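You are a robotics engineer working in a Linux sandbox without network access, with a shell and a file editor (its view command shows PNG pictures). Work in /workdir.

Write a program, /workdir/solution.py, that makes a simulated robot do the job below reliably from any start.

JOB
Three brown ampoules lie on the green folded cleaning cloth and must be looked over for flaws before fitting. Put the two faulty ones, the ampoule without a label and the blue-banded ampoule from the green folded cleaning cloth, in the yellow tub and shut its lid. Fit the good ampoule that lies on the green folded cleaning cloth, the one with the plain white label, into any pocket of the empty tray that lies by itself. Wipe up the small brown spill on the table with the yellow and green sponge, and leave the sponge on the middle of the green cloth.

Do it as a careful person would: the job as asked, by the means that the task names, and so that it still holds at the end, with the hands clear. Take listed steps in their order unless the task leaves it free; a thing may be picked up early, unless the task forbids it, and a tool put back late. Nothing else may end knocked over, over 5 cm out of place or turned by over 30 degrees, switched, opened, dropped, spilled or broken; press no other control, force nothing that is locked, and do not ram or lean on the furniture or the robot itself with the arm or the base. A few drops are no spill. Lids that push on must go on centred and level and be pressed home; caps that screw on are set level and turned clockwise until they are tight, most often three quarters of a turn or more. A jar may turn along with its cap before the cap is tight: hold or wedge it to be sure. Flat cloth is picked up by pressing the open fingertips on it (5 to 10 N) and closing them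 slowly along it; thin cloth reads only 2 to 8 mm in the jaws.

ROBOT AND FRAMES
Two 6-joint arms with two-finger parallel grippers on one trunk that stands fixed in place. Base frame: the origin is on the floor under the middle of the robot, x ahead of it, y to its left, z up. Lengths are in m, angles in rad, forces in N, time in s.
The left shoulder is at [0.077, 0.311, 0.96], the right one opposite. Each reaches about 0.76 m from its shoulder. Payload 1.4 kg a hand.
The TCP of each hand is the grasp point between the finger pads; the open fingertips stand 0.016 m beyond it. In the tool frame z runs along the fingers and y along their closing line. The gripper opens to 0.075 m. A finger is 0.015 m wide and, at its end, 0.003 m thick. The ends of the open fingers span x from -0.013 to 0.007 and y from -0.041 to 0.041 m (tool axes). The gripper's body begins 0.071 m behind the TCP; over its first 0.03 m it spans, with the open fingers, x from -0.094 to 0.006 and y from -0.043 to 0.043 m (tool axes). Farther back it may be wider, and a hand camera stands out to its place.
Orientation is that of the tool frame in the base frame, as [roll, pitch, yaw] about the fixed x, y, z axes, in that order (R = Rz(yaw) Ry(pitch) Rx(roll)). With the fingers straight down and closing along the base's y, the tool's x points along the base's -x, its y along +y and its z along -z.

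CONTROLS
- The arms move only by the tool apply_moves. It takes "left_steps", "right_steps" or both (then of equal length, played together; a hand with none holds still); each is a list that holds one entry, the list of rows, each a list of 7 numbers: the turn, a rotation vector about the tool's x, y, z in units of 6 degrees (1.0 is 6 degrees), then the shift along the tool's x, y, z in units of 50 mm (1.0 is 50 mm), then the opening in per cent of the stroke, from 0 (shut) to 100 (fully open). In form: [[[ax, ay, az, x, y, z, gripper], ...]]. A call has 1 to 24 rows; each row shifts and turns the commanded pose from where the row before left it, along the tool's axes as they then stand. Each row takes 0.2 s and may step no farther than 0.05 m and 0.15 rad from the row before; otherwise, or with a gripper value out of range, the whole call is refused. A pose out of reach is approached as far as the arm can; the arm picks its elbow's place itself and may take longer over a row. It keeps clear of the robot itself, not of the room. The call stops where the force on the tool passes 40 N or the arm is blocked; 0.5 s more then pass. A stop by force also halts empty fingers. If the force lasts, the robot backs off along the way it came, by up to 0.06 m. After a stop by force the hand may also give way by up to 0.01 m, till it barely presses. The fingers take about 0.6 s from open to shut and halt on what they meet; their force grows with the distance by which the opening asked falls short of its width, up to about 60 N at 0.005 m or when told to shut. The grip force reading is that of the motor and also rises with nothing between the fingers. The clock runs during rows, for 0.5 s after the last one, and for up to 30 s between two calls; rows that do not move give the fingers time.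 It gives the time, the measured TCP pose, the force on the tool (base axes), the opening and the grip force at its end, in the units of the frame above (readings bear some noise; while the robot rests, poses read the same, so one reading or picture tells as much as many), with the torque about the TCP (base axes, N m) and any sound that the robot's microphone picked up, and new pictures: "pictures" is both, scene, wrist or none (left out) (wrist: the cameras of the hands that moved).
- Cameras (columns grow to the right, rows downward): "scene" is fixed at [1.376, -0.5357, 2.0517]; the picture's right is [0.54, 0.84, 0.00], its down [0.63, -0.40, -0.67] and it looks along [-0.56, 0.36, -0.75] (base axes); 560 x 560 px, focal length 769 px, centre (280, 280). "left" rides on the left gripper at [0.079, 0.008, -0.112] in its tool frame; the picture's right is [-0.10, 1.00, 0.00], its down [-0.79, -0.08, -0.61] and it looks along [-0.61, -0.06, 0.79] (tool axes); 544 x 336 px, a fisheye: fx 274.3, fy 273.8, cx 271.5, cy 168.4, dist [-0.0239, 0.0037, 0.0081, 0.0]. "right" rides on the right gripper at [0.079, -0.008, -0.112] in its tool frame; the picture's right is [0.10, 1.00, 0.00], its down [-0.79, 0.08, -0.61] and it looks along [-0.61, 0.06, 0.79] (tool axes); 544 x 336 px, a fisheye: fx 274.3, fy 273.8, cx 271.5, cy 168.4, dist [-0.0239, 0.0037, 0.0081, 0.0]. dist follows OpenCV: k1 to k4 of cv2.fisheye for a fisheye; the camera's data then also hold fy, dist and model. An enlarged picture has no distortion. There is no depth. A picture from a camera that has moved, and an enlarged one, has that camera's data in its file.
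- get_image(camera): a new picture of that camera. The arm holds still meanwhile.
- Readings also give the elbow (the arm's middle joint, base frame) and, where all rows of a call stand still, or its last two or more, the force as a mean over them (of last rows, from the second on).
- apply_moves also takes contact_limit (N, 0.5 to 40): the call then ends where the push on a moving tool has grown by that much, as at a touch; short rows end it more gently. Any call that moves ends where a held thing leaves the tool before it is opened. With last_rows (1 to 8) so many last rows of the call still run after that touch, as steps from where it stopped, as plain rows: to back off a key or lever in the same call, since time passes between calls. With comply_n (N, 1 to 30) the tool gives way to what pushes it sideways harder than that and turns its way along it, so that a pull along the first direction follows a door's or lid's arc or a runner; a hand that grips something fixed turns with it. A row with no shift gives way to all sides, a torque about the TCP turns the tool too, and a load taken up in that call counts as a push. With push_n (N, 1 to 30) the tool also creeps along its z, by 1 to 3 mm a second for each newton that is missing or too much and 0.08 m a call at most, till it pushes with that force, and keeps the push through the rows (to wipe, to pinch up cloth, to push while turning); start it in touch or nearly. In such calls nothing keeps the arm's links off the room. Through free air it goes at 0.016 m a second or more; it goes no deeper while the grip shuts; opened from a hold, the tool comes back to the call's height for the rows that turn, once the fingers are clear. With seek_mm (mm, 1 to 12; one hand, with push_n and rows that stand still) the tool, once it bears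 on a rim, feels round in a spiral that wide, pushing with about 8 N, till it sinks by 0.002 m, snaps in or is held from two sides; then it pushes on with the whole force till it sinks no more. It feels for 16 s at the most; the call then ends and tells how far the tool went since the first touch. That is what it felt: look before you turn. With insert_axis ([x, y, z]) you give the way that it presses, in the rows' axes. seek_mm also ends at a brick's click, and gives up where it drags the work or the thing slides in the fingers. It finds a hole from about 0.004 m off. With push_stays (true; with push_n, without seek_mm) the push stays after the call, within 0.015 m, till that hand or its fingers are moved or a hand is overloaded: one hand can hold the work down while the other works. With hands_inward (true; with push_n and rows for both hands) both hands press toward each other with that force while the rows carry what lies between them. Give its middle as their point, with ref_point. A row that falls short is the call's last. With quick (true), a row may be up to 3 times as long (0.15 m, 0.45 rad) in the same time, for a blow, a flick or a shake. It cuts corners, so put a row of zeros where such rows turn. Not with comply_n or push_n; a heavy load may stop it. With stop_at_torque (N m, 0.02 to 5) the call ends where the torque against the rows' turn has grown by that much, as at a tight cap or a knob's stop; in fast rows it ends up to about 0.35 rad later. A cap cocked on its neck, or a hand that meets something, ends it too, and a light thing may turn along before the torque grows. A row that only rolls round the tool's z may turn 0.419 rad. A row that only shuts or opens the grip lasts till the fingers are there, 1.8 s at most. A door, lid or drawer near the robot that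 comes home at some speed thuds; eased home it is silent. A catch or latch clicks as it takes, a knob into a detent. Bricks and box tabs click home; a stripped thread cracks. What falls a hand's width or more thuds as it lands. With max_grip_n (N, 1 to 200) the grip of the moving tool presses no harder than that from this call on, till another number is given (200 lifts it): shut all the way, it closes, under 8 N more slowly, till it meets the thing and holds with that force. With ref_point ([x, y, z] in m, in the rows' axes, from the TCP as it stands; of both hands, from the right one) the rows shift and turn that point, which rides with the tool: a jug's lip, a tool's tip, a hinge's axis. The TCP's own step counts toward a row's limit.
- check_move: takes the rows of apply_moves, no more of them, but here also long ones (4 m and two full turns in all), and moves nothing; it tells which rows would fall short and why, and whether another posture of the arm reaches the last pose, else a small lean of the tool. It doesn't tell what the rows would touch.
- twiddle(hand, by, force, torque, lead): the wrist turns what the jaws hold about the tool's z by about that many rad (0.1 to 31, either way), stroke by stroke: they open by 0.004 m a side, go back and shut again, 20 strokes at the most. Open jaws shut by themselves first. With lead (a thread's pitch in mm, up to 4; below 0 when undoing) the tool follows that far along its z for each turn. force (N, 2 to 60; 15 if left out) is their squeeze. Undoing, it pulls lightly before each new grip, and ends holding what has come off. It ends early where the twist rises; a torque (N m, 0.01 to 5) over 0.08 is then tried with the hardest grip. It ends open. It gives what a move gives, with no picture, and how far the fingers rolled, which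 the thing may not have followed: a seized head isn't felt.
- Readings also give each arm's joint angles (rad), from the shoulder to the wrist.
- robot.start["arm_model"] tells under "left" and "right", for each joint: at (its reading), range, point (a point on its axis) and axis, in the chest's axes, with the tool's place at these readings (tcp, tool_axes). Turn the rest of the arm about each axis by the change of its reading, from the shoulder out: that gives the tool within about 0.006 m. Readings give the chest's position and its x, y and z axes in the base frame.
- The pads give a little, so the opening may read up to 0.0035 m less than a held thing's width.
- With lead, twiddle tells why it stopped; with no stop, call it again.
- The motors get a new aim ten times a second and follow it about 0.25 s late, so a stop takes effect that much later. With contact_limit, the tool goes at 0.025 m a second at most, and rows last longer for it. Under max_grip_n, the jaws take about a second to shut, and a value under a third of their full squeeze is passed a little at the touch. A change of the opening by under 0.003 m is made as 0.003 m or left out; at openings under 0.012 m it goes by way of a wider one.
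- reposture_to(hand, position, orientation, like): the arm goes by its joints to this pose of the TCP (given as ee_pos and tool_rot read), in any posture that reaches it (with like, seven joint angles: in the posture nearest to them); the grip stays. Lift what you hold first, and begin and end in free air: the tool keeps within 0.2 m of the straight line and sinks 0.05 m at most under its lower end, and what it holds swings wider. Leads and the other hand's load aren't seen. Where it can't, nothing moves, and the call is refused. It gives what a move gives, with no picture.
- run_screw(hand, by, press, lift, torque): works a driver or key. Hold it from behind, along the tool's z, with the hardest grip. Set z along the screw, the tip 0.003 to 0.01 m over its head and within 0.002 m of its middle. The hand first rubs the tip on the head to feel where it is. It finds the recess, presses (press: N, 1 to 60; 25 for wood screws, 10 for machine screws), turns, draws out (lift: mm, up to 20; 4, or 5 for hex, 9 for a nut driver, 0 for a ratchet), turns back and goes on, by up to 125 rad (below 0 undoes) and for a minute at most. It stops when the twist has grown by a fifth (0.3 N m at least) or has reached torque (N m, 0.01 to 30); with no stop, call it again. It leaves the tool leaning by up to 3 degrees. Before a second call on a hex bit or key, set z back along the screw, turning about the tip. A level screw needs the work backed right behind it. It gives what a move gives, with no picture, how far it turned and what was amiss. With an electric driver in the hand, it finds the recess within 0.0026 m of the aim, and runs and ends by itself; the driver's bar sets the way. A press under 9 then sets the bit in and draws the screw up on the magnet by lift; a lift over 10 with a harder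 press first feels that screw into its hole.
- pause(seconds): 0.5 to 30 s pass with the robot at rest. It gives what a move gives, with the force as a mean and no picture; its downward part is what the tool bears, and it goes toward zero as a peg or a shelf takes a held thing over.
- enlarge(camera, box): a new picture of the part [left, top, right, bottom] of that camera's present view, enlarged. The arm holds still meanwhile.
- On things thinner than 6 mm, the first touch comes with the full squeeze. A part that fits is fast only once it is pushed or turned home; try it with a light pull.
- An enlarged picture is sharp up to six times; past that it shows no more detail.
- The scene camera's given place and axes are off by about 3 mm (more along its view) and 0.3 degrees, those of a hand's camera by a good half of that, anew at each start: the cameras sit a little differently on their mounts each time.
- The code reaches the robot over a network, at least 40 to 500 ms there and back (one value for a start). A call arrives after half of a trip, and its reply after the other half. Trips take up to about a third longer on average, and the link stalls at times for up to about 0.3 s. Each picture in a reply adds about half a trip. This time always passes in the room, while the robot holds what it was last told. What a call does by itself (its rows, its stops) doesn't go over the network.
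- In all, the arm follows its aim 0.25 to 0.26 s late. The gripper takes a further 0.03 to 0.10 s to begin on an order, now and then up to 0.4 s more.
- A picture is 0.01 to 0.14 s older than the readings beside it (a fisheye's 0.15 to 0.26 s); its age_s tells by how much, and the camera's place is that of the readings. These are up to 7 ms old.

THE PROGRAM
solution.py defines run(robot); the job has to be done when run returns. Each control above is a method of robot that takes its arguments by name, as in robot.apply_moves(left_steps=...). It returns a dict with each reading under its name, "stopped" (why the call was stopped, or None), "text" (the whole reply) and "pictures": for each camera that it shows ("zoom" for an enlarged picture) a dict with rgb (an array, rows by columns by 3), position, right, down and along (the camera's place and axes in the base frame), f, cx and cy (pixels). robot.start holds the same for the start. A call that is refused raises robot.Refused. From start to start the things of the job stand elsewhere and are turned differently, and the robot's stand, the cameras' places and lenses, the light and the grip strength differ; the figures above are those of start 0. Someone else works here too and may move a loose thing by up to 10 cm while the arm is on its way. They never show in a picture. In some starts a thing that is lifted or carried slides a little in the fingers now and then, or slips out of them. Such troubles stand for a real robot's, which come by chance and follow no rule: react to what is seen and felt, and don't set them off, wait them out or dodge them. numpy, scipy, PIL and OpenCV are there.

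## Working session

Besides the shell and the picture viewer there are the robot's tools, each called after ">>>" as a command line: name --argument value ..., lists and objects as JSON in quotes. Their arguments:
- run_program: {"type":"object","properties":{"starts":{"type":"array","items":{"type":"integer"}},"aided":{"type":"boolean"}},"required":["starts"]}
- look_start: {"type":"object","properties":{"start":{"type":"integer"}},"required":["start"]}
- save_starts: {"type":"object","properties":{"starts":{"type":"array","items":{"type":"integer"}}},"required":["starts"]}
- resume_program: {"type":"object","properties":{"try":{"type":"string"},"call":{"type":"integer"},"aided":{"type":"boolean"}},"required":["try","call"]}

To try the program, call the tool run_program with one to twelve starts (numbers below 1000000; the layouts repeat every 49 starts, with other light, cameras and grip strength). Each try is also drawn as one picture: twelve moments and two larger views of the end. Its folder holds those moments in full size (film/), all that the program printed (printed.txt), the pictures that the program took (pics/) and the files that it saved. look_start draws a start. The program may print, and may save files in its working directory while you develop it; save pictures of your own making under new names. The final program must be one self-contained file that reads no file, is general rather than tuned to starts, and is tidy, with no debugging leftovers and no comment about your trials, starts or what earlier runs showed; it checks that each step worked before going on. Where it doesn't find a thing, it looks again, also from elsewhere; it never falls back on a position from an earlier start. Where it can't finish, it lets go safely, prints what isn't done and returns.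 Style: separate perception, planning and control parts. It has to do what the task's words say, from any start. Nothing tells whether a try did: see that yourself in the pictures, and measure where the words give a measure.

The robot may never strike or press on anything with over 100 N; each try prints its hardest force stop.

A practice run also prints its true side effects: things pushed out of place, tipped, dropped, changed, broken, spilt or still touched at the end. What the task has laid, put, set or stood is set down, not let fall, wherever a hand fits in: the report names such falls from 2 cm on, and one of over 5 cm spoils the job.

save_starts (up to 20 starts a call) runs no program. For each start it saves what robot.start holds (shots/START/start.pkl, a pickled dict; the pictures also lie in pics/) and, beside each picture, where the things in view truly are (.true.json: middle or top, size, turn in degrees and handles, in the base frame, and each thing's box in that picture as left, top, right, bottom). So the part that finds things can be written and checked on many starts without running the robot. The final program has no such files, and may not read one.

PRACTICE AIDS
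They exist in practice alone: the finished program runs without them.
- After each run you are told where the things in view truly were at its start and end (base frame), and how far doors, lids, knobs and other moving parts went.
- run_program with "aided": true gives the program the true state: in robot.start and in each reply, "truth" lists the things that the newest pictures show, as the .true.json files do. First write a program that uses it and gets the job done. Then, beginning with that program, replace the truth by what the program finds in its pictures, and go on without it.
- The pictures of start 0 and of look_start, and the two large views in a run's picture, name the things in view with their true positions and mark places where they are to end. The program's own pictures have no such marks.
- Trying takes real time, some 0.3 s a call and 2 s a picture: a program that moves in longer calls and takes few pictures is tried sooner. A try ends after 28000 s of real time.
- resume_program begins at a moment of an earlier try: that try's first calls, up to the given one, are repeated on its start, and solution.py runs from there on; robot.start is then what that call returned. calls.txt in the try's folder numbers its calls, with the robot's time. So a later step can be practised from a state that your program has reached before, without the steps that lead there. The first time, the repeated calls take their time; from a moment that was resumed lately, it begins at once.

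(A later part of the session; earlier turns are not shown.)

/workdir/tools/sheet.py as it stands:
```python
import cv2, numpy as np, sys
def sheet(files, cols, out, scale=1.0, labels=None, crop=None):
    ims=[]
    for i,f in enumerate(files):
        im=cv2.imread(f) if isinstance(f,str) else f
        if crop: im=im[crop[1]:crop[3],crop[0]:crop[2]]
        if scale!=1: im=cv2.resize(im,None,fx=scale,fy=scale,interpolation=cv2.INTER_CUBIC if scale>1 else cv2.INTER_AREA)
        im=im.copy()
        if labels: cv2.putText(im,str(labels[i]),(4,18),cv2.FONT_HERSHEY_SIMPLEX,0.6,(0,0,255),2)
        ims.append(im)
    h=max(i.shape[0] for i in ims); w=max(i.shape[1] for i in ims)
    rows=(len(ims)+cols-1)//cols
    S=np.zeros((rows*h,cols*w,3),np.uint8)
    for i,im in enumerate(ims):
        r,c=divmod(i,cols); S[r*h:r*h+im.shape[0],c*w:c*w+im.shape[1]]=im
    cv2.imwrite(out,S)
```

View /workdir/view/s0.png

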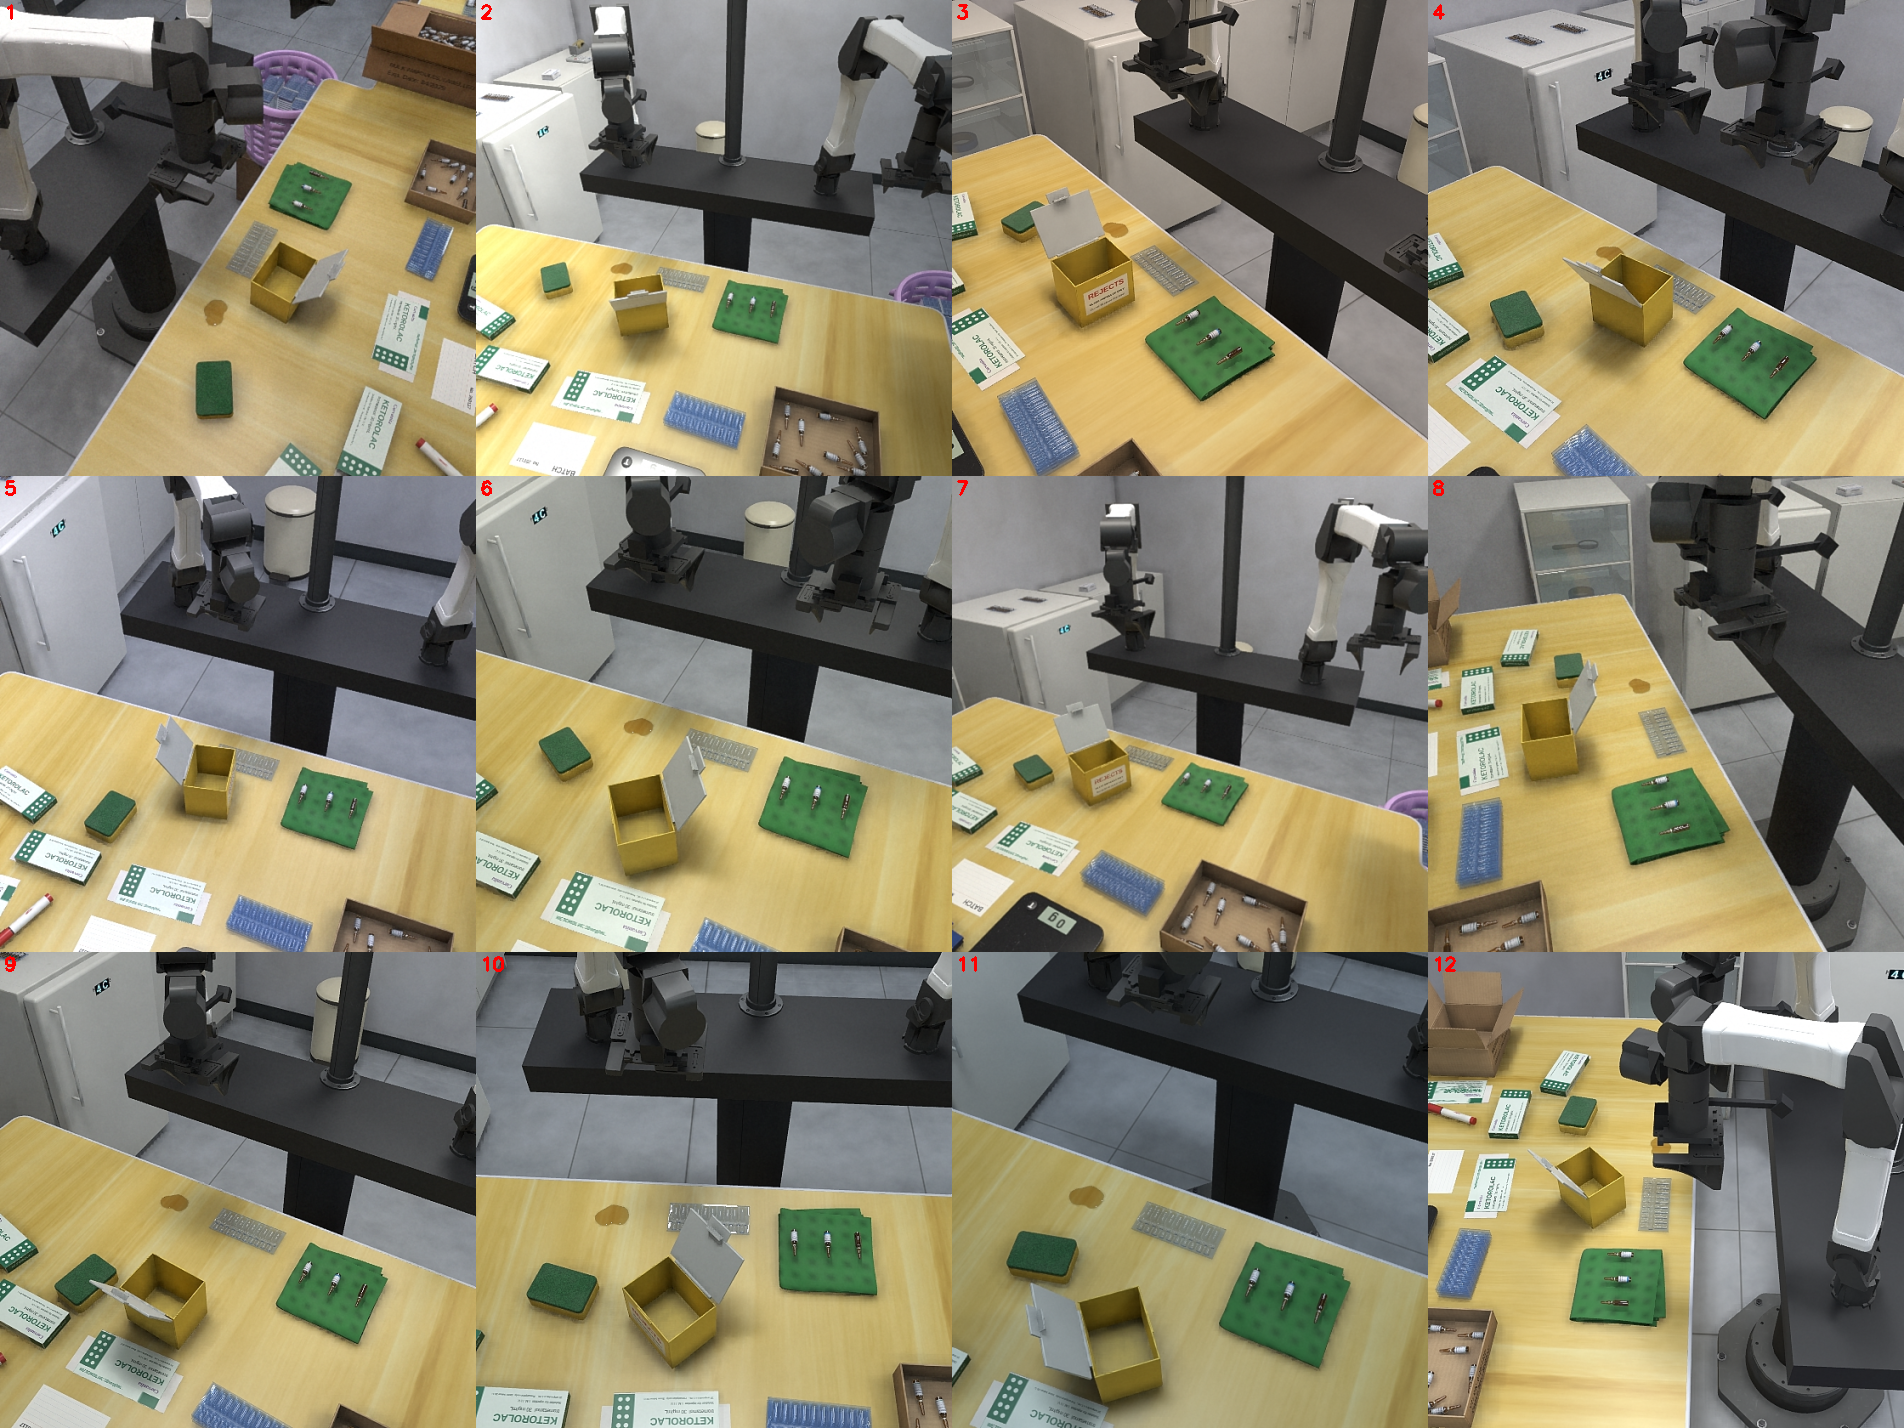

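View /workdir/view/s1.png

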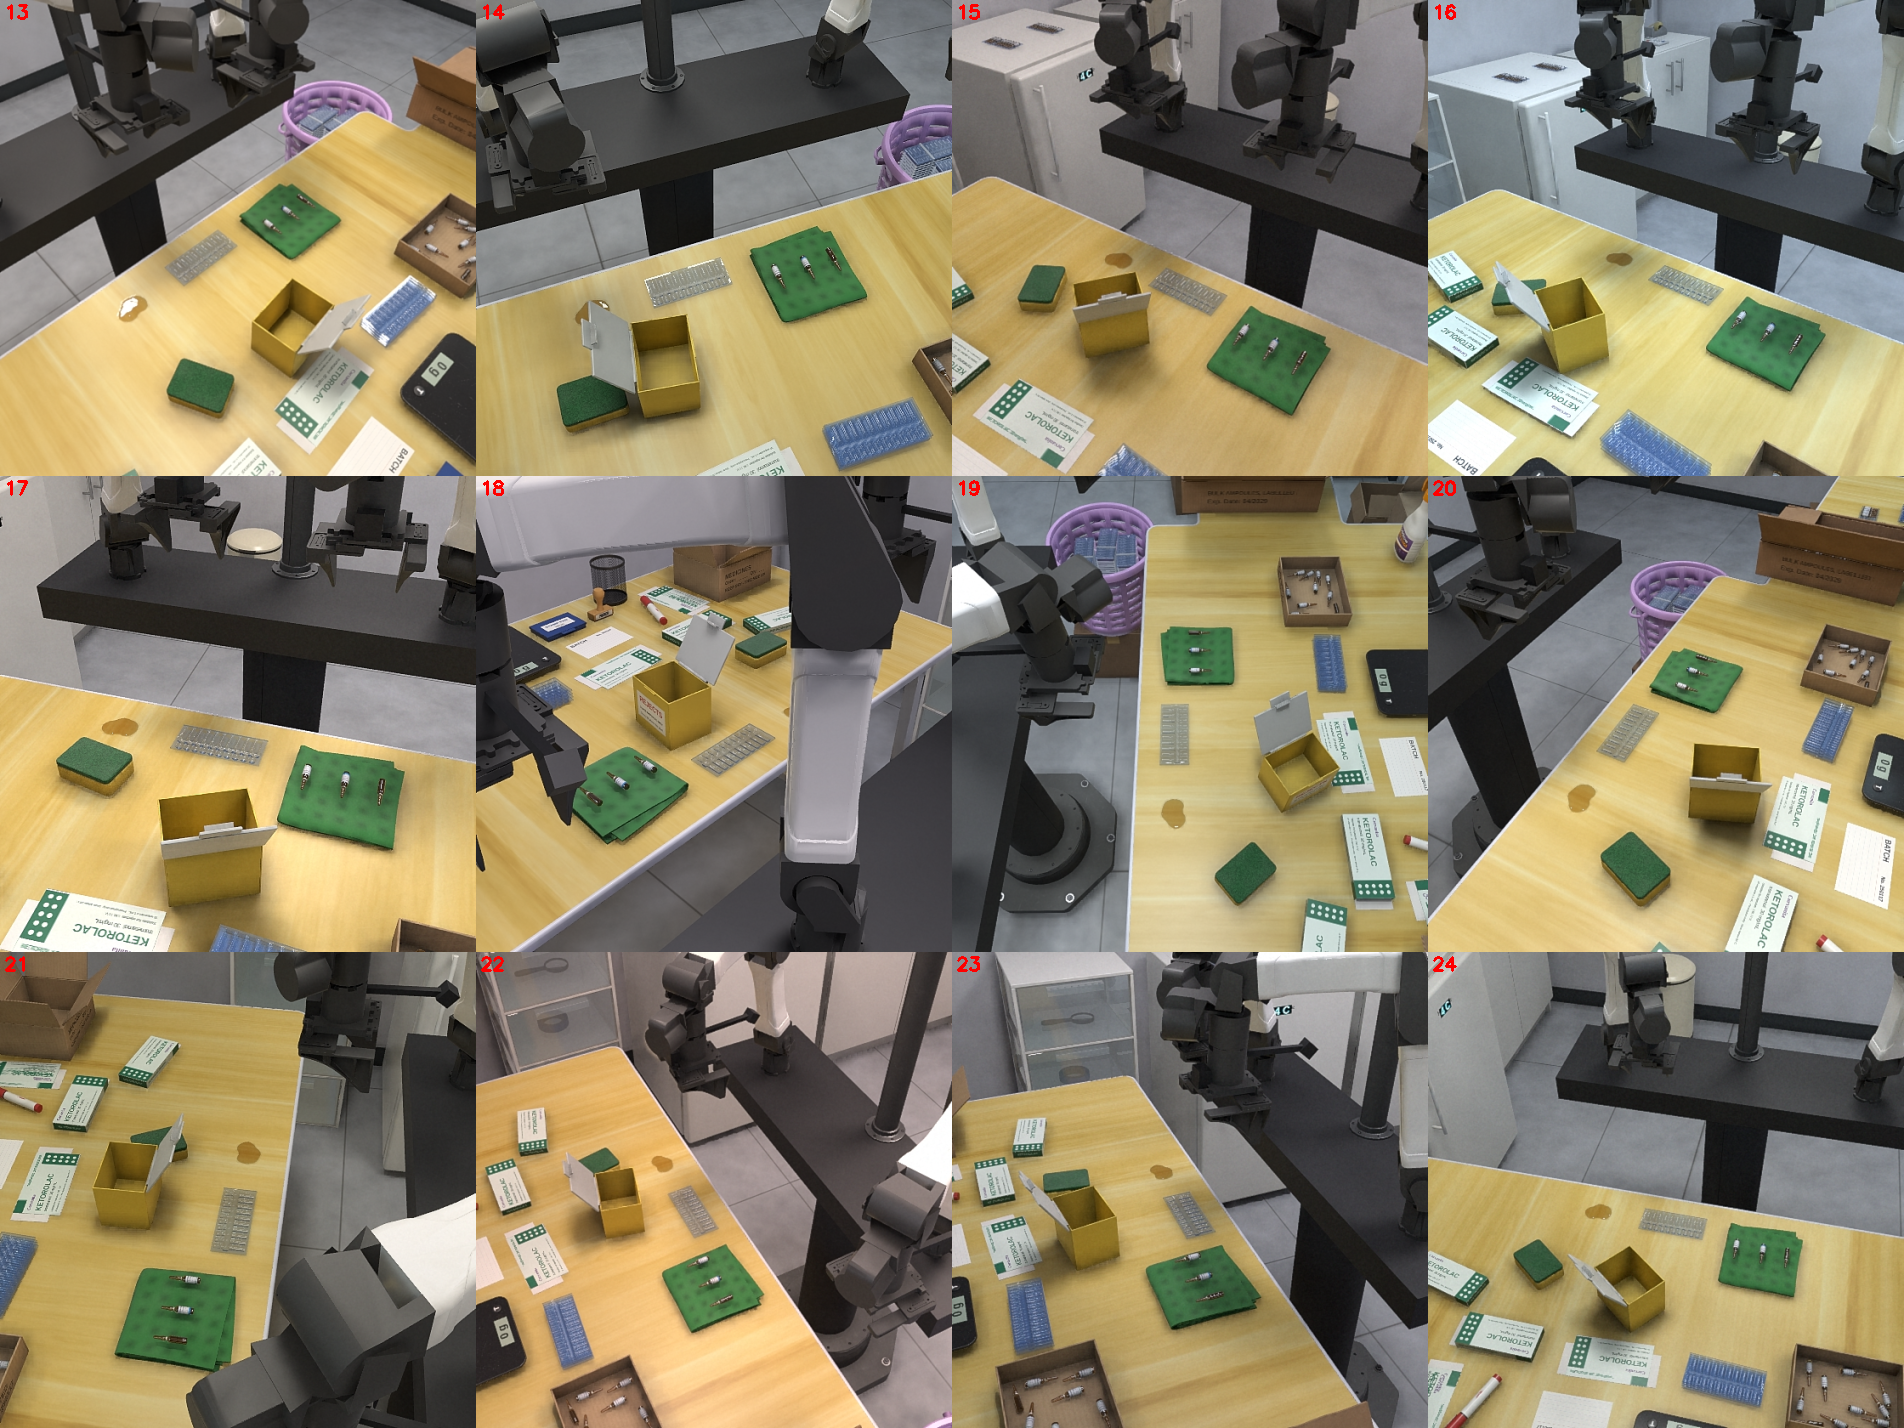

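View /workdir/view/s2.png

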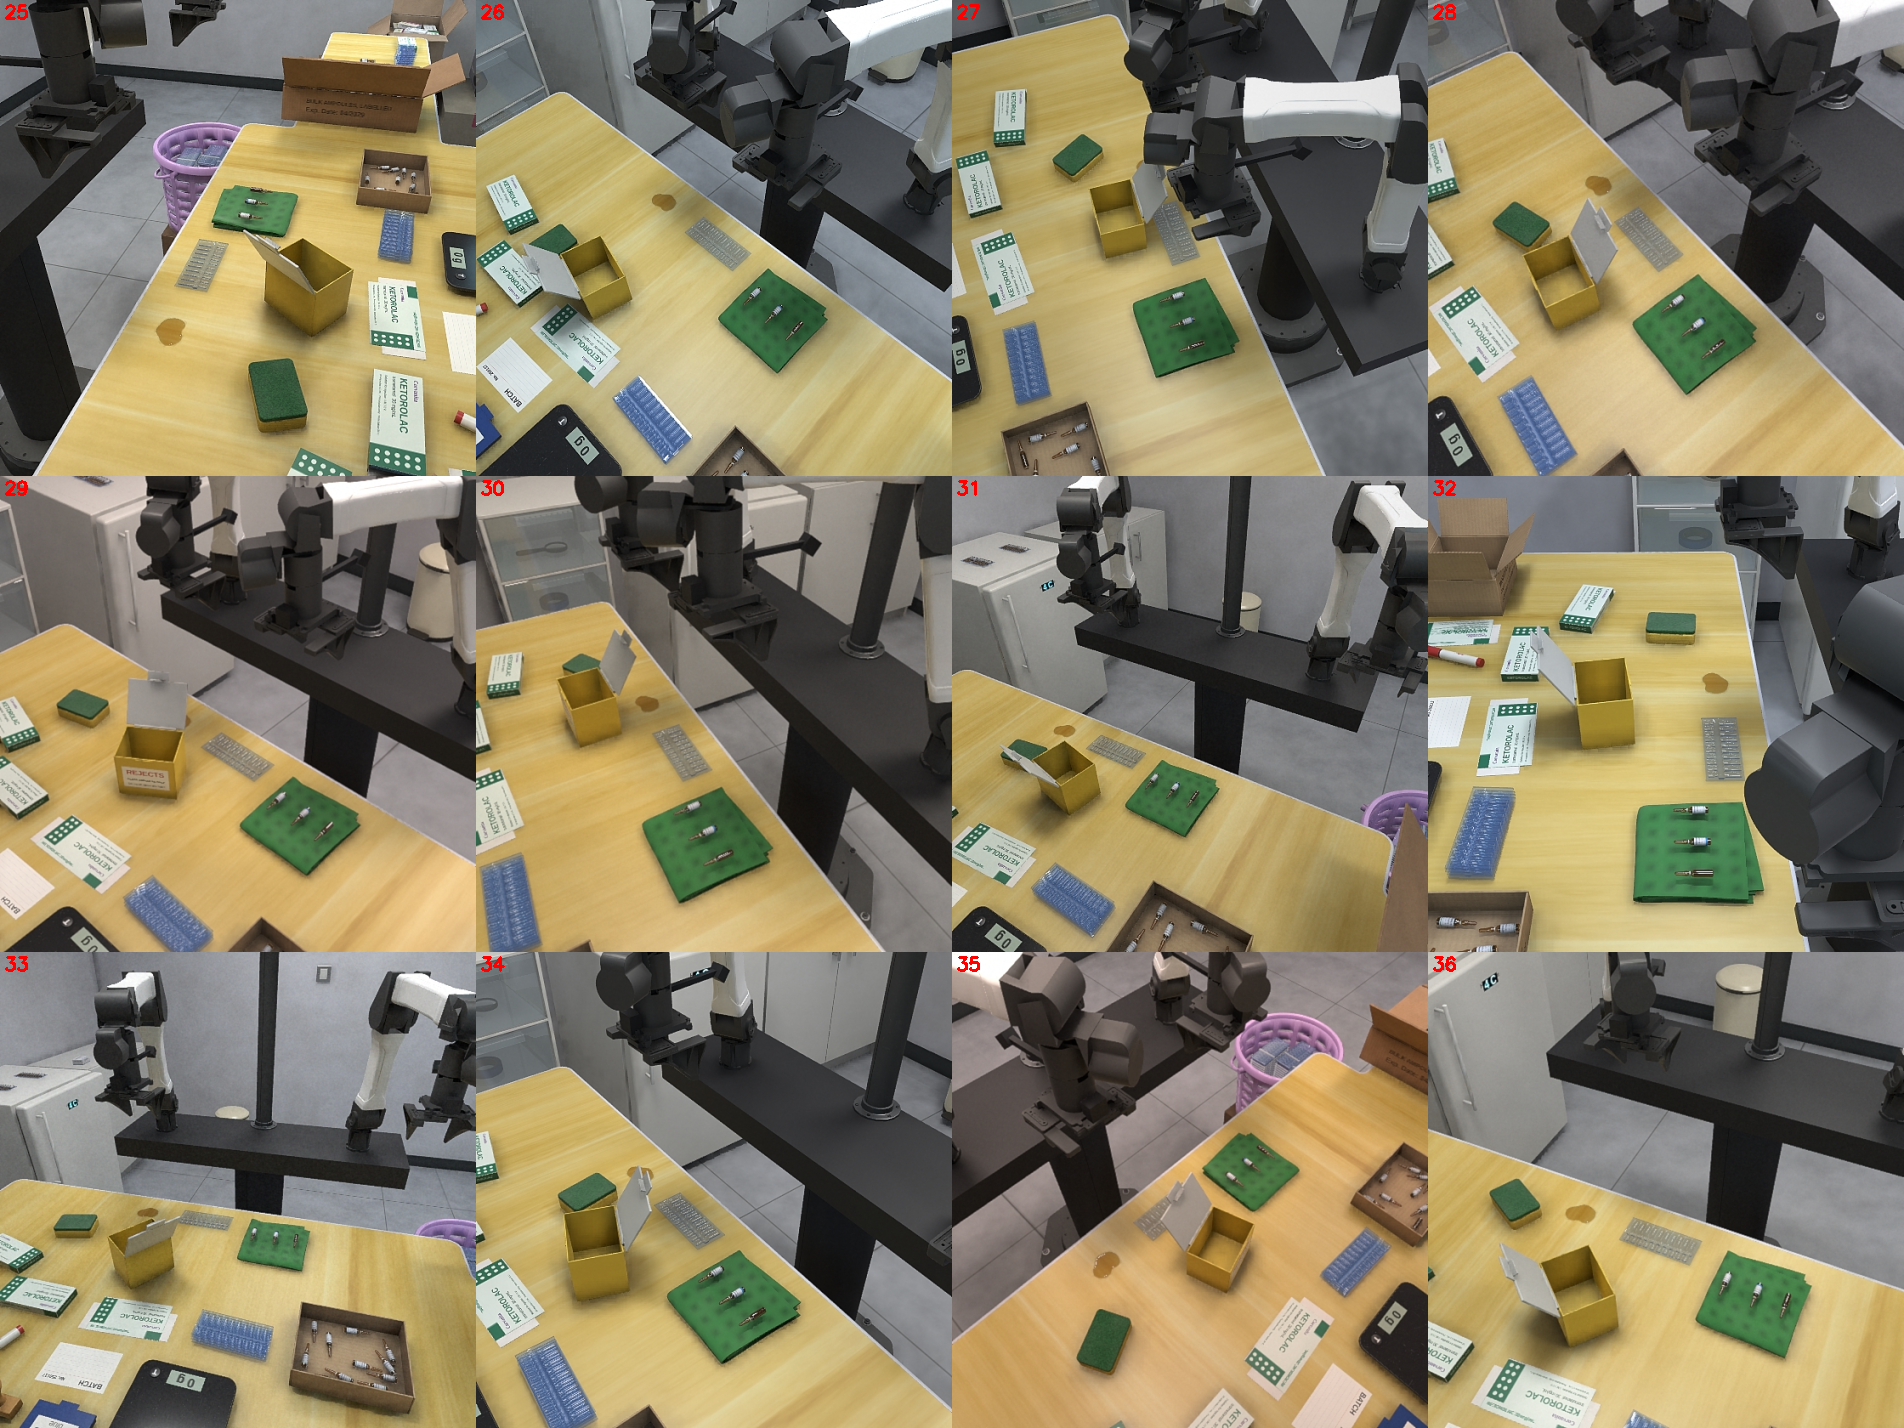

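View /workdir/view/s3.png

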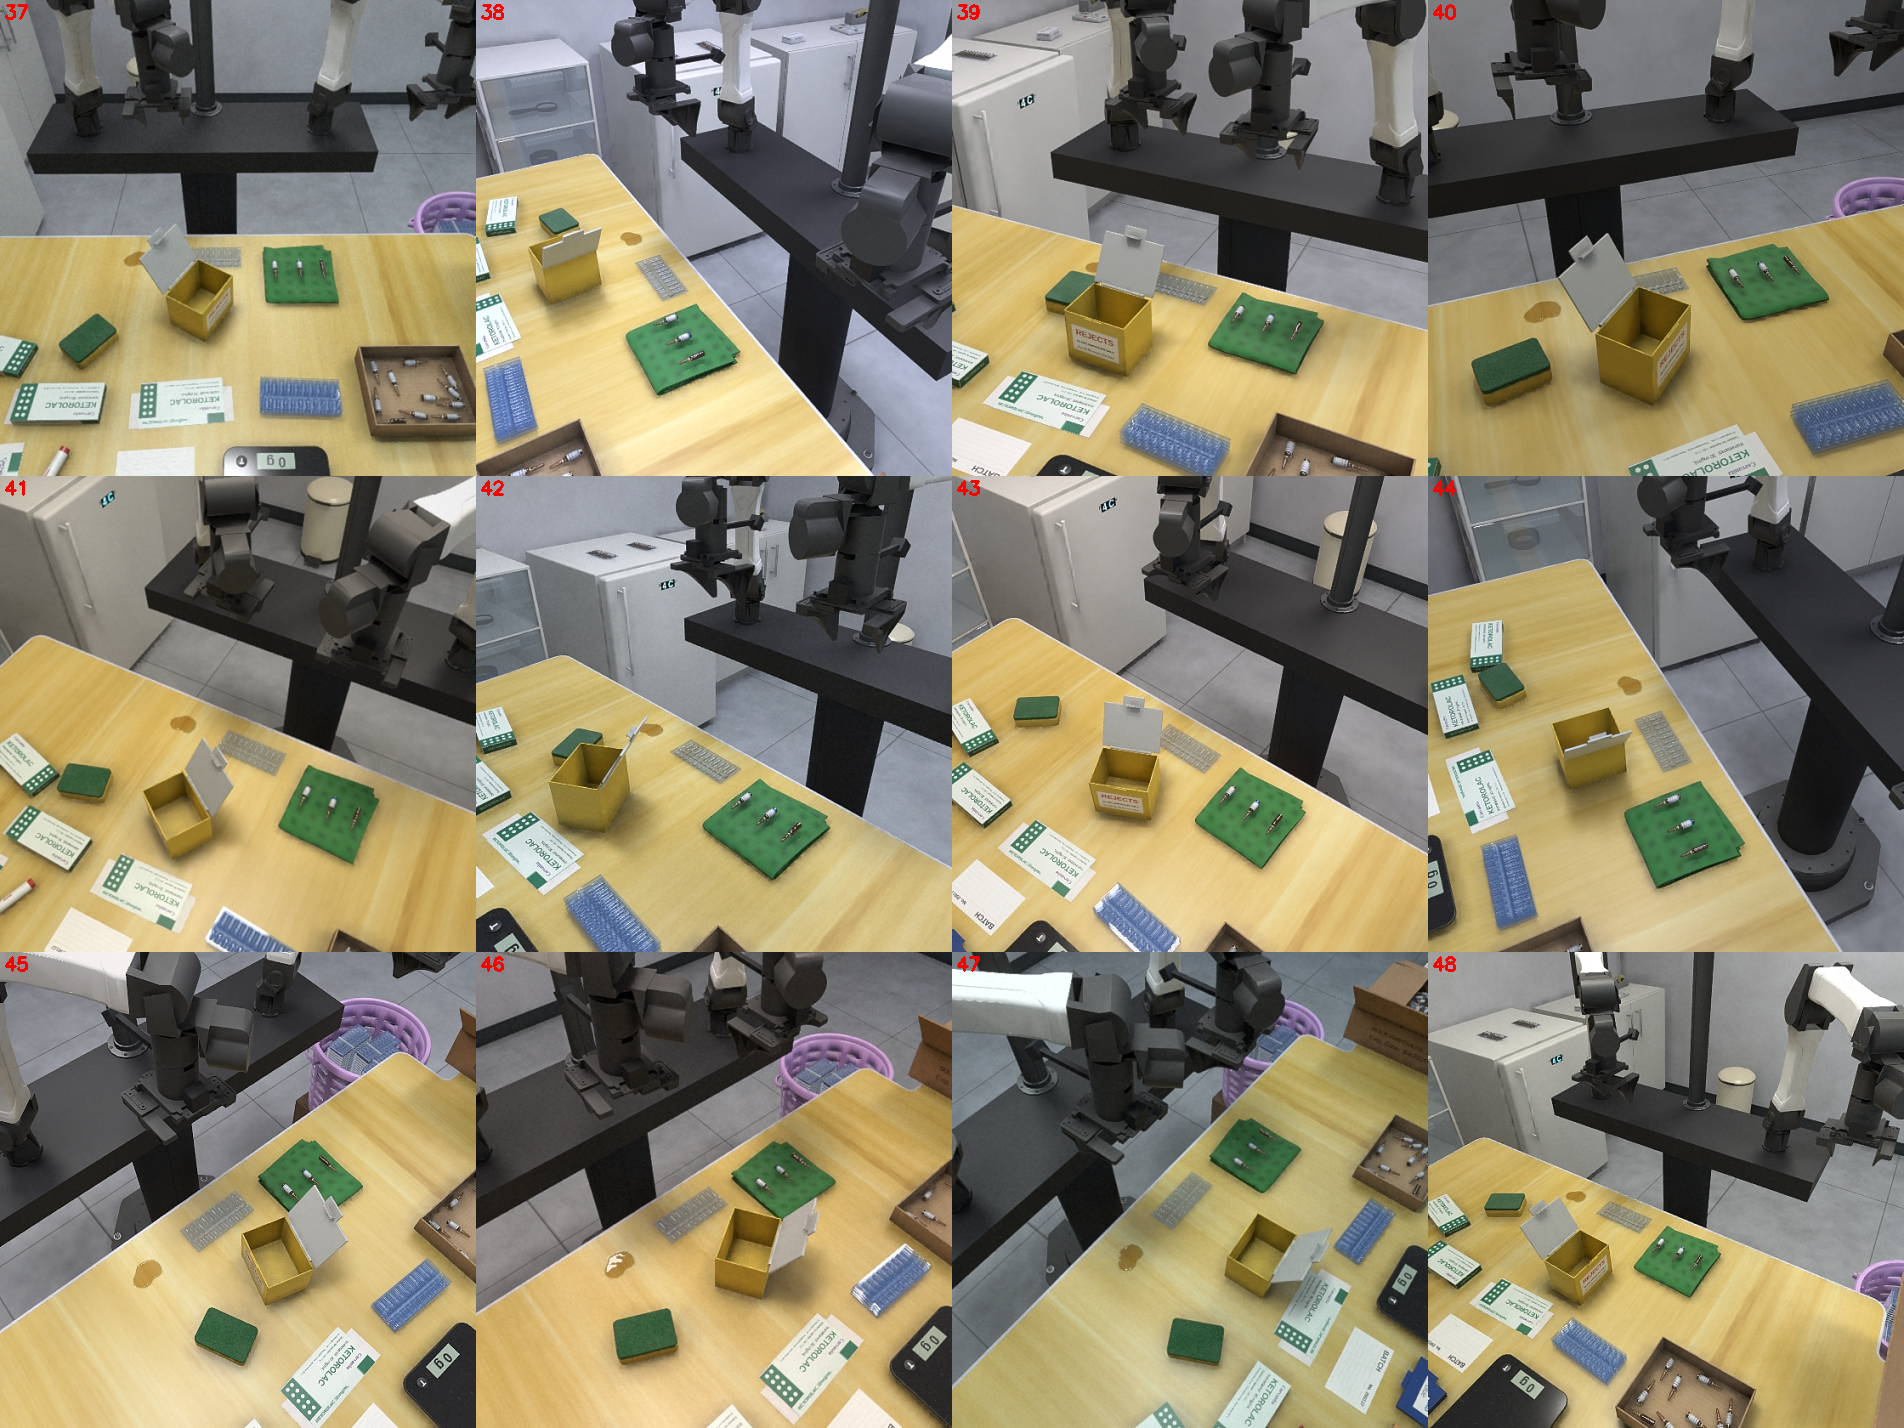

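```bash
cd /workdir; cat > solution.py <<'EOF'
import numpy as np, pickle
from scipy.spatial.transform import Rotation as Rot

def proj(pic, p):
    d=np.asarray(p)-pic['position']
    z=d@pic['along']
    return np.array([pic['cx']+pic['f']*(d@pic['right'])/z, pic['cy']+pic['f']*(d@pic['down'])/z])

def show(r, keys=None):
    print(r['text'])
    print('stopped',r['stopped'])

def run(robot):
    s=robot.start
    print([k for k in s])
    print(dir(robot))
    T={t['name']:t for t in s['truth']} if isinstance(s['truth'],list) else s['truth']
    print(T.keys())
    pic=s['pictures']['scene']
    def zoom(p,half):
        c=proj(pic,p); h=half*pic['f']/((np.asarray(p)-pic['position'])@pic['along'])
        r=robot.enlarge(camera='scene',box=[int(c[0]-h),int(c[1]-h),int(c[0]+h),int(c[1]+h)])
        z=r['pictures']['zoom']
        print({k:(v.shape if k=='rgb' else v) for k,v in z.items()})
        return r
    r=zoom(T['empty ampoule tray']['centre'],0.08); print(r['text'])
    zoom(T['folded cleaning cloth']['centre'],0.09)
    zoom(np.array(T['yellow reject tub']['centre'])+[0,0,0.04],0.11)
    zoom(np.array(s['right_ee_pos'])+[0.02,0,0.09],0.15)
    zoom(np.array(s['left_ee_pos'])+[0.02,0,0.09],0.15)
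    r=robot.apply_moves(right_steps=[[[0,0,0,0,0,0,100]]]); show(r)
    r=robot.apply_moves(right_steps=[[[0,0,0,0,0,0,100]]]); print(r['right_ee_pos'],r['right_tool_rot'])
    for k in range(3):
        r=robot.apply_moves(right_steps=[[[0,0,0,-0.4,0,0,100]]]); print(r['time_s'],r['right_ee_pos'],r['right_tool_rot'],r['right_wrist_force'])
    for k in range(3):
        r=robot.apply_moves(right_steps=[[[0,0,0,0,0,0,100]]]); print(r['time_s'],r['right_ee_pos'],r['right_tool_rot'],r['right_wrist_force'])
    for k in range(6):
        r=robot.apply_moves(right_steps=[[[0,0,0,0,0.02,0,100]]]); print(r['time_s'],r['right_ee_pos'],r['right_tool_rot'],r['right_wrist_force'])
    for k in range(8):
        r=robot.apply_moves(right_steps=[[[0,0,0,0,-0.02,0,100]]]); print(r['time_s'],r['right_ee_pos'],r['right_tool_rot'],r['right_wrist_force'])
    r=robot.check_move(right_steps=[[[0,0,0,-8,0,0,100]]]); print(r)
    r=robot.apply_moves(right_steps=[[[0,0,0,0,0,0.5,100]]*4],pictures='both'); show(r)
    r=robot.enlarge(camera='right',box=[172,50,372,250]); 
    print({k:(v.shape if k=='rgb' else v) for k,v in r['pictures']['zoom'].items()})
    r=robot.enlarge(camera='right',box=[0,0,544,336]); 
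    print({k:(v.shape if k=='rgb' else v) for k,v in r['pictures']['zoom'].items()})
    r=robot.apply_moves(right_steps=[[[0,0,0,0,0,0,0]]],pictures='wrist'); show(r)
    r=robot.enlarge(camera='right',box=[222,100,322,200]); 
    print({k:(v.shape if k=='rgb' else v) for k,v in r['pictures']['zoom'].items()})
EOF
```

```text
(no output)
```

>>> run_program --starts '[39]' --aided true

```text
start 39: the program crashed; ended at 1 s after 4 calls; force stops 0; side effects: sponge was laid on the spill, not wiped over it; picture: runs/004_start39/film.png
truly, at the start (base frame, m): unlabelled ampoule middle [0.396, 0.22, 0.745], turned -90.0 degrees; blue-banded ampoule middle [0.396, 0.17, 0.745], turned -90.0 degrees; reject tub lid middle [0.477, -0.046, 0.856], turned to 120.2 degrees (shut 0.0, open 125.0); ampoule middle [0.396, 0.115, 0.745], turned -90.0 degrees; empty ampoule tray top [0.34, -0.03, 0.721], turned -90.0 degrees; sponge middle [0.455, -0.184, 0.736]; folded cleaning cloth middle [0.39, 0.17, 0.73], turned -90.0 degrees; empty ampoule tray middle [0.34, -0.03, 0.723], turned -90.0 degrees; yellow reject tub middle [0.548, -0.047, 0.767], turned 89.0 degrees
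truly, at the end (base frame, m): unlabelled ampoule middle [0.396, 0.22, 0.745], turned -90.0 degrees; blue-banded ampoule middle [0.396, 0.17, 0.745], turned -90.0 degrees; reject tub lid middle [0.477, -0.046, 0.856], turned to 120.2 degrees (shut 0.0, open 125.0); ampoule middle [0.396, 0.115, 0.745], turned -90.0 degrees; empty ampoule tray top [0.34, -0.03, 0.721], turned -90.0 degrees; sponge middle [0.455, -0.184, 0.736]; folded cleaning cloth middle [0.39, 0.17, 0.73], turned -90.0 degrees; empty ampoule tray middle [0.34, -0.03, 0.723], turned -90.0 degrees; yellow reject tub middle [0.548, -0.047, 0.767], turned 89.0 degrees
truly, parts that move: reject tub lid turns from 0 (shut) to 125 (open) degrees: 120.2 at the start, 120.2 to 120.2 on the way, 120.2 at the end
rque', 'left_opening', 'left_grip_force', 'left_joint angles', 'left_elbow', 'right_ee_pos', 'right_tool_rot', 'right_wrist_force', 'right_ft_torque', 'right_opening', 'right_grip_force', 'right_joint angles', 'right_elbow', 'chest position', 'chest axes', 'truth', 'pictures', 'arm_model']
['Refused', '__class__', '__delattr__', '__dict__', '__dir__', '__doc__', '__eq__', '__firstlineno__', '__format__', '__ge__', '__getattr__', '__getattribute__', '__getstate__', '__gt__', '__hash__', '__init__', '__init_subclass__', '__le__', '__lt__', '__module__', '__ne__', '__new__', '__reduce__', '__reduce_ex__', '__repr__', '__setattr__', '__sizeof__', '__static_attributes__', '__str__', '__subclasshook__', '__weakref__', '_answer', '_n', 'start']
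dict_keys(['unlabelled ampoule', 'blue-banded ampoule', 'reject tub lid', 'ampoule', 'empty ampoule tray', 'sponge', 'folded cleaning cloth', 'yellow reject tub'])
{'position': array([1.2438, 0.4338, 1.4303]), 'right': array([-0.4306,  0.9025,  0.    ]), 'down': array([ 0.4565,  0.2178, -0.8627]), 'along': array([-0.7786, -0.3715, -0.5058]), 'f': 4308.0, 'cx': 386.4, 'cy': -56.0, 'age_s': 0.022, 'rgb': (560, 560, 3)}
5.60 times; it has an f, cx and cy of its own
{'position': array([1.2438, 0.4338, 1.4303]), 'right': array([-0.4306,  0.9025,  0.    ]), 'down': array([ 0.4565,  0.2178, -0.8627]), 'along': array([-0.7786, -0.3715, -0.5058]), 'f': 3474.2, 'cx': -121.9, 'cy': -207.7, 'age_s': 0.015, 'rgb': (560, 560, 3)}
{'position': array([1.2438, 0.4338, 1.4303]), 'right': array([-0.4306,  0.9025,  0.    ]), 'down': array([ 0.4565,  0.2178, -0.8627]), 'along': array([-0.7786, -0.3715, -0.5058]), 'f': 2626.9, 'cx': 623.2, 'cy': -10.2, 'age_s': 0.038, 'rgb': (560, 560, 3)}
Traceback (most recent call last):
  File "solution.py", line 29, in run
    zoom(np.array(s['right_ee_pos'])+[0.02,0,0.09],0.15)
    ~~~~^^^^^^^^^^^^^^^^^^^^^^^^^^^^^^^^^^^^^^^^^^^^^^^^
  File "solution.py", line 22, in zoom
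    r=robot.enlarge(camera='scene',box=[int(c[0]-h),int(c[1]-h),int(c[0]+h),int(c[1]+h)])
Refused: -11 is not a number from 0 to 560
```

```bash
cd /workdir; ls runs/004_start39 runs/004_start39/pics; cat runs/004_start39/calls.txt; python3 -c "
import sys,glob; sys.path.insert(0,'tools')
from sheet import sheet
f=sorted(glob.glob('runs/004_start39/pics/*zoom.png'))
sheet(f,3,'view/a.png')
"
```

```text
runs/004_start39:
calls.txt
film
film.png
pics
printed.txt
solution.py

runs/004_start39/pics:
000_left.json
000_left.png
000_right.json
000_right.png
000_scene.json
000_scene.png
001_zoom.json
001_zoom.png
002_zoom.json
002_zoom.png
003_zoom.json
003_zoom.png
1 0.1 s enlarge
2 0.4 s enlarge
3 0.7 s enlarge
```

View /workdir/view/a.png

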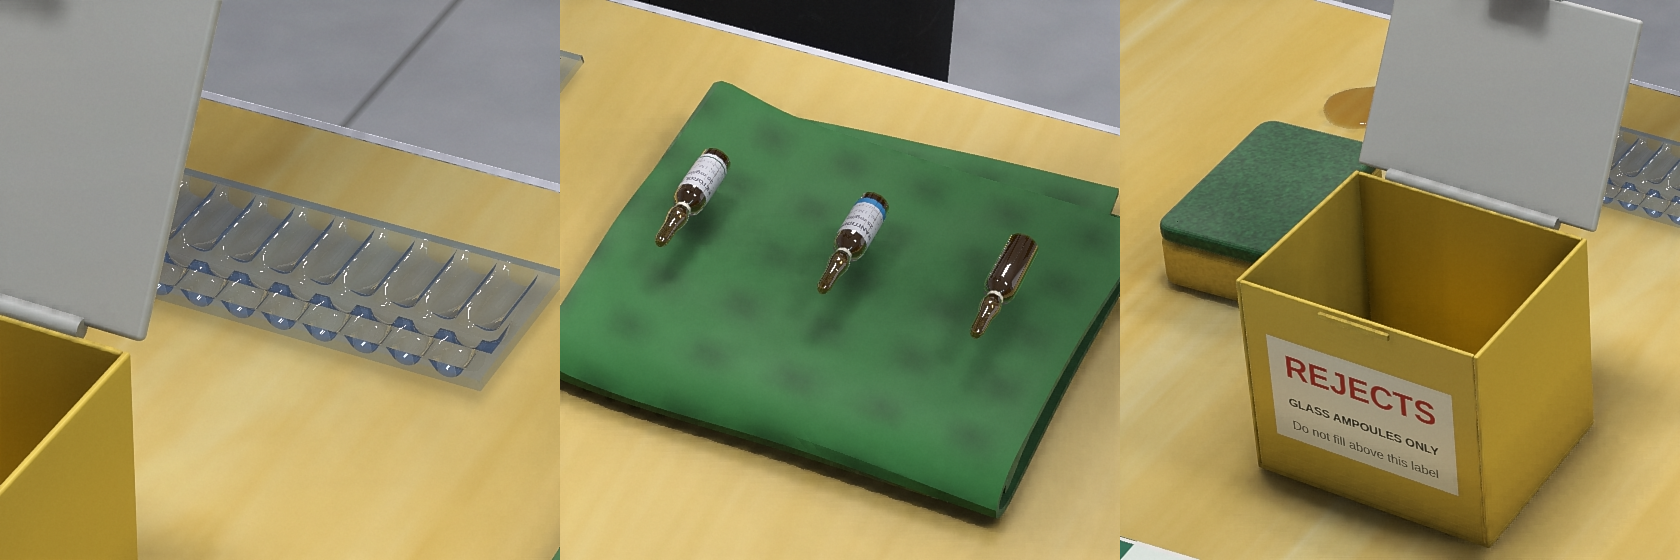

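```bash
cd /workdir; python3 - <<'EOF'
s=open('solution.py').read()
s=s.replace("r=robot.enlarge(camera='scene',box=[int(c[0]-h),int(c[1]-h),int(c[0]+h),int(c[1]+h)])","c=np.clip(c,h+1,559-h); r=robot.enlarge(camera='scene',box=[int(c[0]-h),int(c[1]-h),int(c[0]+h),int(c[1]+h)])")
s=s.replace("    print([k for k in s])\n    print(dir(robot))\n","")
s=s.replace("        print({k:(v.shape if k=='rgb' else v) for k,v in z.items()})\n","")
s=s.replace("    zoom(T['folded cleaning cloth']['centre'],0.09)\n","")
open('solution.py','w').write(s)
EOF
```

```text
(no output)
```

>>> run_program --starts '[12]' --aided true

```text
start 12: the program ran to its end; ended at 21 s after 32 calls; force stops 0; side effects: sponge was laid on the spill, not wiped over it; picture: runs/005_start12/film.png
truly, at the start (base frame, m): unlabelled ampoule middle [0.446, 0.27, 0.745], turned -90.0 degrees; blue-banded ampoule middle [0.446, 0.22, 0.745], turned -90.0 degrees; reject tub lid middle [0.567, 0.068, 0.856], turned to 120.2 degrees (shut 0.0, open 125.0); ampoule middle [0.446, 0.165, 0.745], turned -90.0 degrees; empty ampoule tray top [0.39, 0.02, 0.721], turned -90.0 degrees; sponge middle [0.581, -0.228, 0.736]; folded cleaning cloth middle [0.44, 0.22, 0.73], turned -90.0 degrees; empty ampoule tray middle [0.39, 0.02, 0.723], turned -90.0 degrees; yellow reject tub middle [0.516, 0.018, 0.767], turned -46.0 degrees
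truly, at the end (base frame, m): unlabelled ampoule middle [0.446, 0.27, 0.745], turned -90.0 degrees; blue-banded ampoule middle [0.446, 0.22, 0.745], turned -90.0 degrees; reject tub lid middle [0.567, 0.068, 0.856], turned to 120.2 degrees (shut 0.0, open 125.0); ampoule middle [0.446, 0.165, 0.745], turned -90.0 degrees; empty ampoule tray top [0.39, 0.02, 0.721], turned -90.0 degrees; sponge middle [0.581, -0.228, 0.736]; folded cleaning cloth middle [0.44, 0.22, 0.73], turned -90.0 degrees; empty ampoule tray middle [0.39, 0.02, 0.723], turned -90.0 degrees; yellow reject tub middle [0.516, 0.018, 0.767], turned -46.0 degrees; carton side panel middle [0.703, -0.023, 0.721], turned to 86.0 degrees (shut 86.0, open 0.0)
truly, parts that move: reject tub lid turns from 0 (shut) to 125 (open) degrees: 120.2 at the start, 120.2 to 120.2 on the way, 120.2 at the end; carton side panel turns from 86 (shut) to 0 (open) degrees: 86 at the start, 86 to 86 on the way, 86 at the end
8, 0.767], 'size': [0.11, 0.087, 0.095], 'yaw': -46.0, 'tilt': 0, 'foot_top_z': [0.72, 0.815]}], 'pictures': {}}
time_s: 19.4
left_ee_pos: [0.2813, 0.178, 1.0116]
left_tool_rot: [-3.133, 0.0, 3.14]
left_wrist_force: [0.4, 0.6, 0.1]
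left_ft_torque: [-0.01, -0.01, 0.0]
left_opening: 0.075
left_grip_force: 0.1
left_joint angles: [0.428, 0.079, 0.0, 1.62, 1.442, 1.564, 0.426]
left_elbow: [0.0969, 0.283, 1.2231]
right_ee_pos: [0.3072, -0.0535, 0.9144]
right_tool_rot: [3.124, 0.011, 3.138]
right_wrist_force: [-0.1, 0.9, 0.1]
right_ft_torque: [0.0, 0.03, -0.02]
right_opening: 0.075
right_grip_force: 0.0
right_joint angles: [0.7, 0.424, 0.0, 1.567, 1.131, 1.564, 0.702]
right_elbow: [0.159, -0.2168, 1.2012]
right joints allow a turn about the tool's z of: [1.396, -2.793]
chest position: [0.0, 0.0, 0.9601]
chest axes: [[1.0, 0.0, 0.0], [0.0, 1.0, 0.0], [0.0, 0.0, 1.0]]
stopped None
{'position': array([ 0.2258, -0.0634,  1.0256]), 'right': array([-0.0956,  0.9953,  0.0154]), 'down': array([0.7806, 0.0654, 0.6215]), 'along': array([ 0.6176,  0.0714, -0.7832]), 'f': 658.8, 'cx': 270.4, 'cy': 326.4, 'age_s': 0.194, 'rgb': (544, 544, 3)}
{'position': array([ 0.2258, -0.0634,  1.0257]), 'right': array([-0.0956,  0.9953,  0.0153]), 'down': array([0.7807, 0.0654, 0.6215]), 'along': array([ 0.6176,  0.0714, -0.7833]), 'f': 126.8, 'cx': 271.8, 'cy': 271.8, 'age_s': 0.191, 'rgb': (544, 544, 3)}
time_s: 21.0
left_ee_pos: [0.2813, 0.178, 1.0116]
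left_tool_rot: [-3.133, 0.0, 3.14]
left_wrist_force: [0.1, 0.0, -0.5]
left_mean force: [-0.02, 0.36, -0.26]
left_ft_torque: [0.02, -0.01, 0.02]
left_opening: 0.075
left_grip_force: 0.1
left_joint angles: [0.428, 0.079, 0.0, 1.62, 1.442, 1.564, 0.426]
left_elbow: [0.0969, 0.283, 1.2231]
right_ee_pos: [0.3069, -0.0537, 0.9143]
right_tool_rot: [3.126, 0.011, -3.14]
right_wrist_force: [0.7, 1.8, 1.6]
right_mean force: [-0.12, 0.14, 1.26]
right_ft_torque: [0.0, -0.01, 0.0]
right_opening: 0.0
right_grip_force: 40.7
right_joint angles: [0.7, 0.424, 0.0, 1.567, 1.131, 1.566, 0.698]
right_elbow: [0.159, -0.2168, 1.2012]
right joints allow a turn about the tool's z of: [1.396, -2.793]
chest position: [0.0, 0.0, 0.9601]
chest axes: [[1.0, 0.0, 0.0], [0.0, 1.0, 0.0], [0.0, 0.0, 1.0]]
stopped None
{'position': array([ 0.2256, -0.0639,  1.0257]), 'right': array([-0.1004,  0.9948,  0.0148]), 'down': array([0.7804, 0.0695, 0.6215]), 'along': array([ 0.6172,  0.0739, -0.7833]), 'f': 1442.2, 'cx': 269.1, 'cy': 374.0, 'age_s': 0.194, 'rgb': (544, 544, 3)}
```

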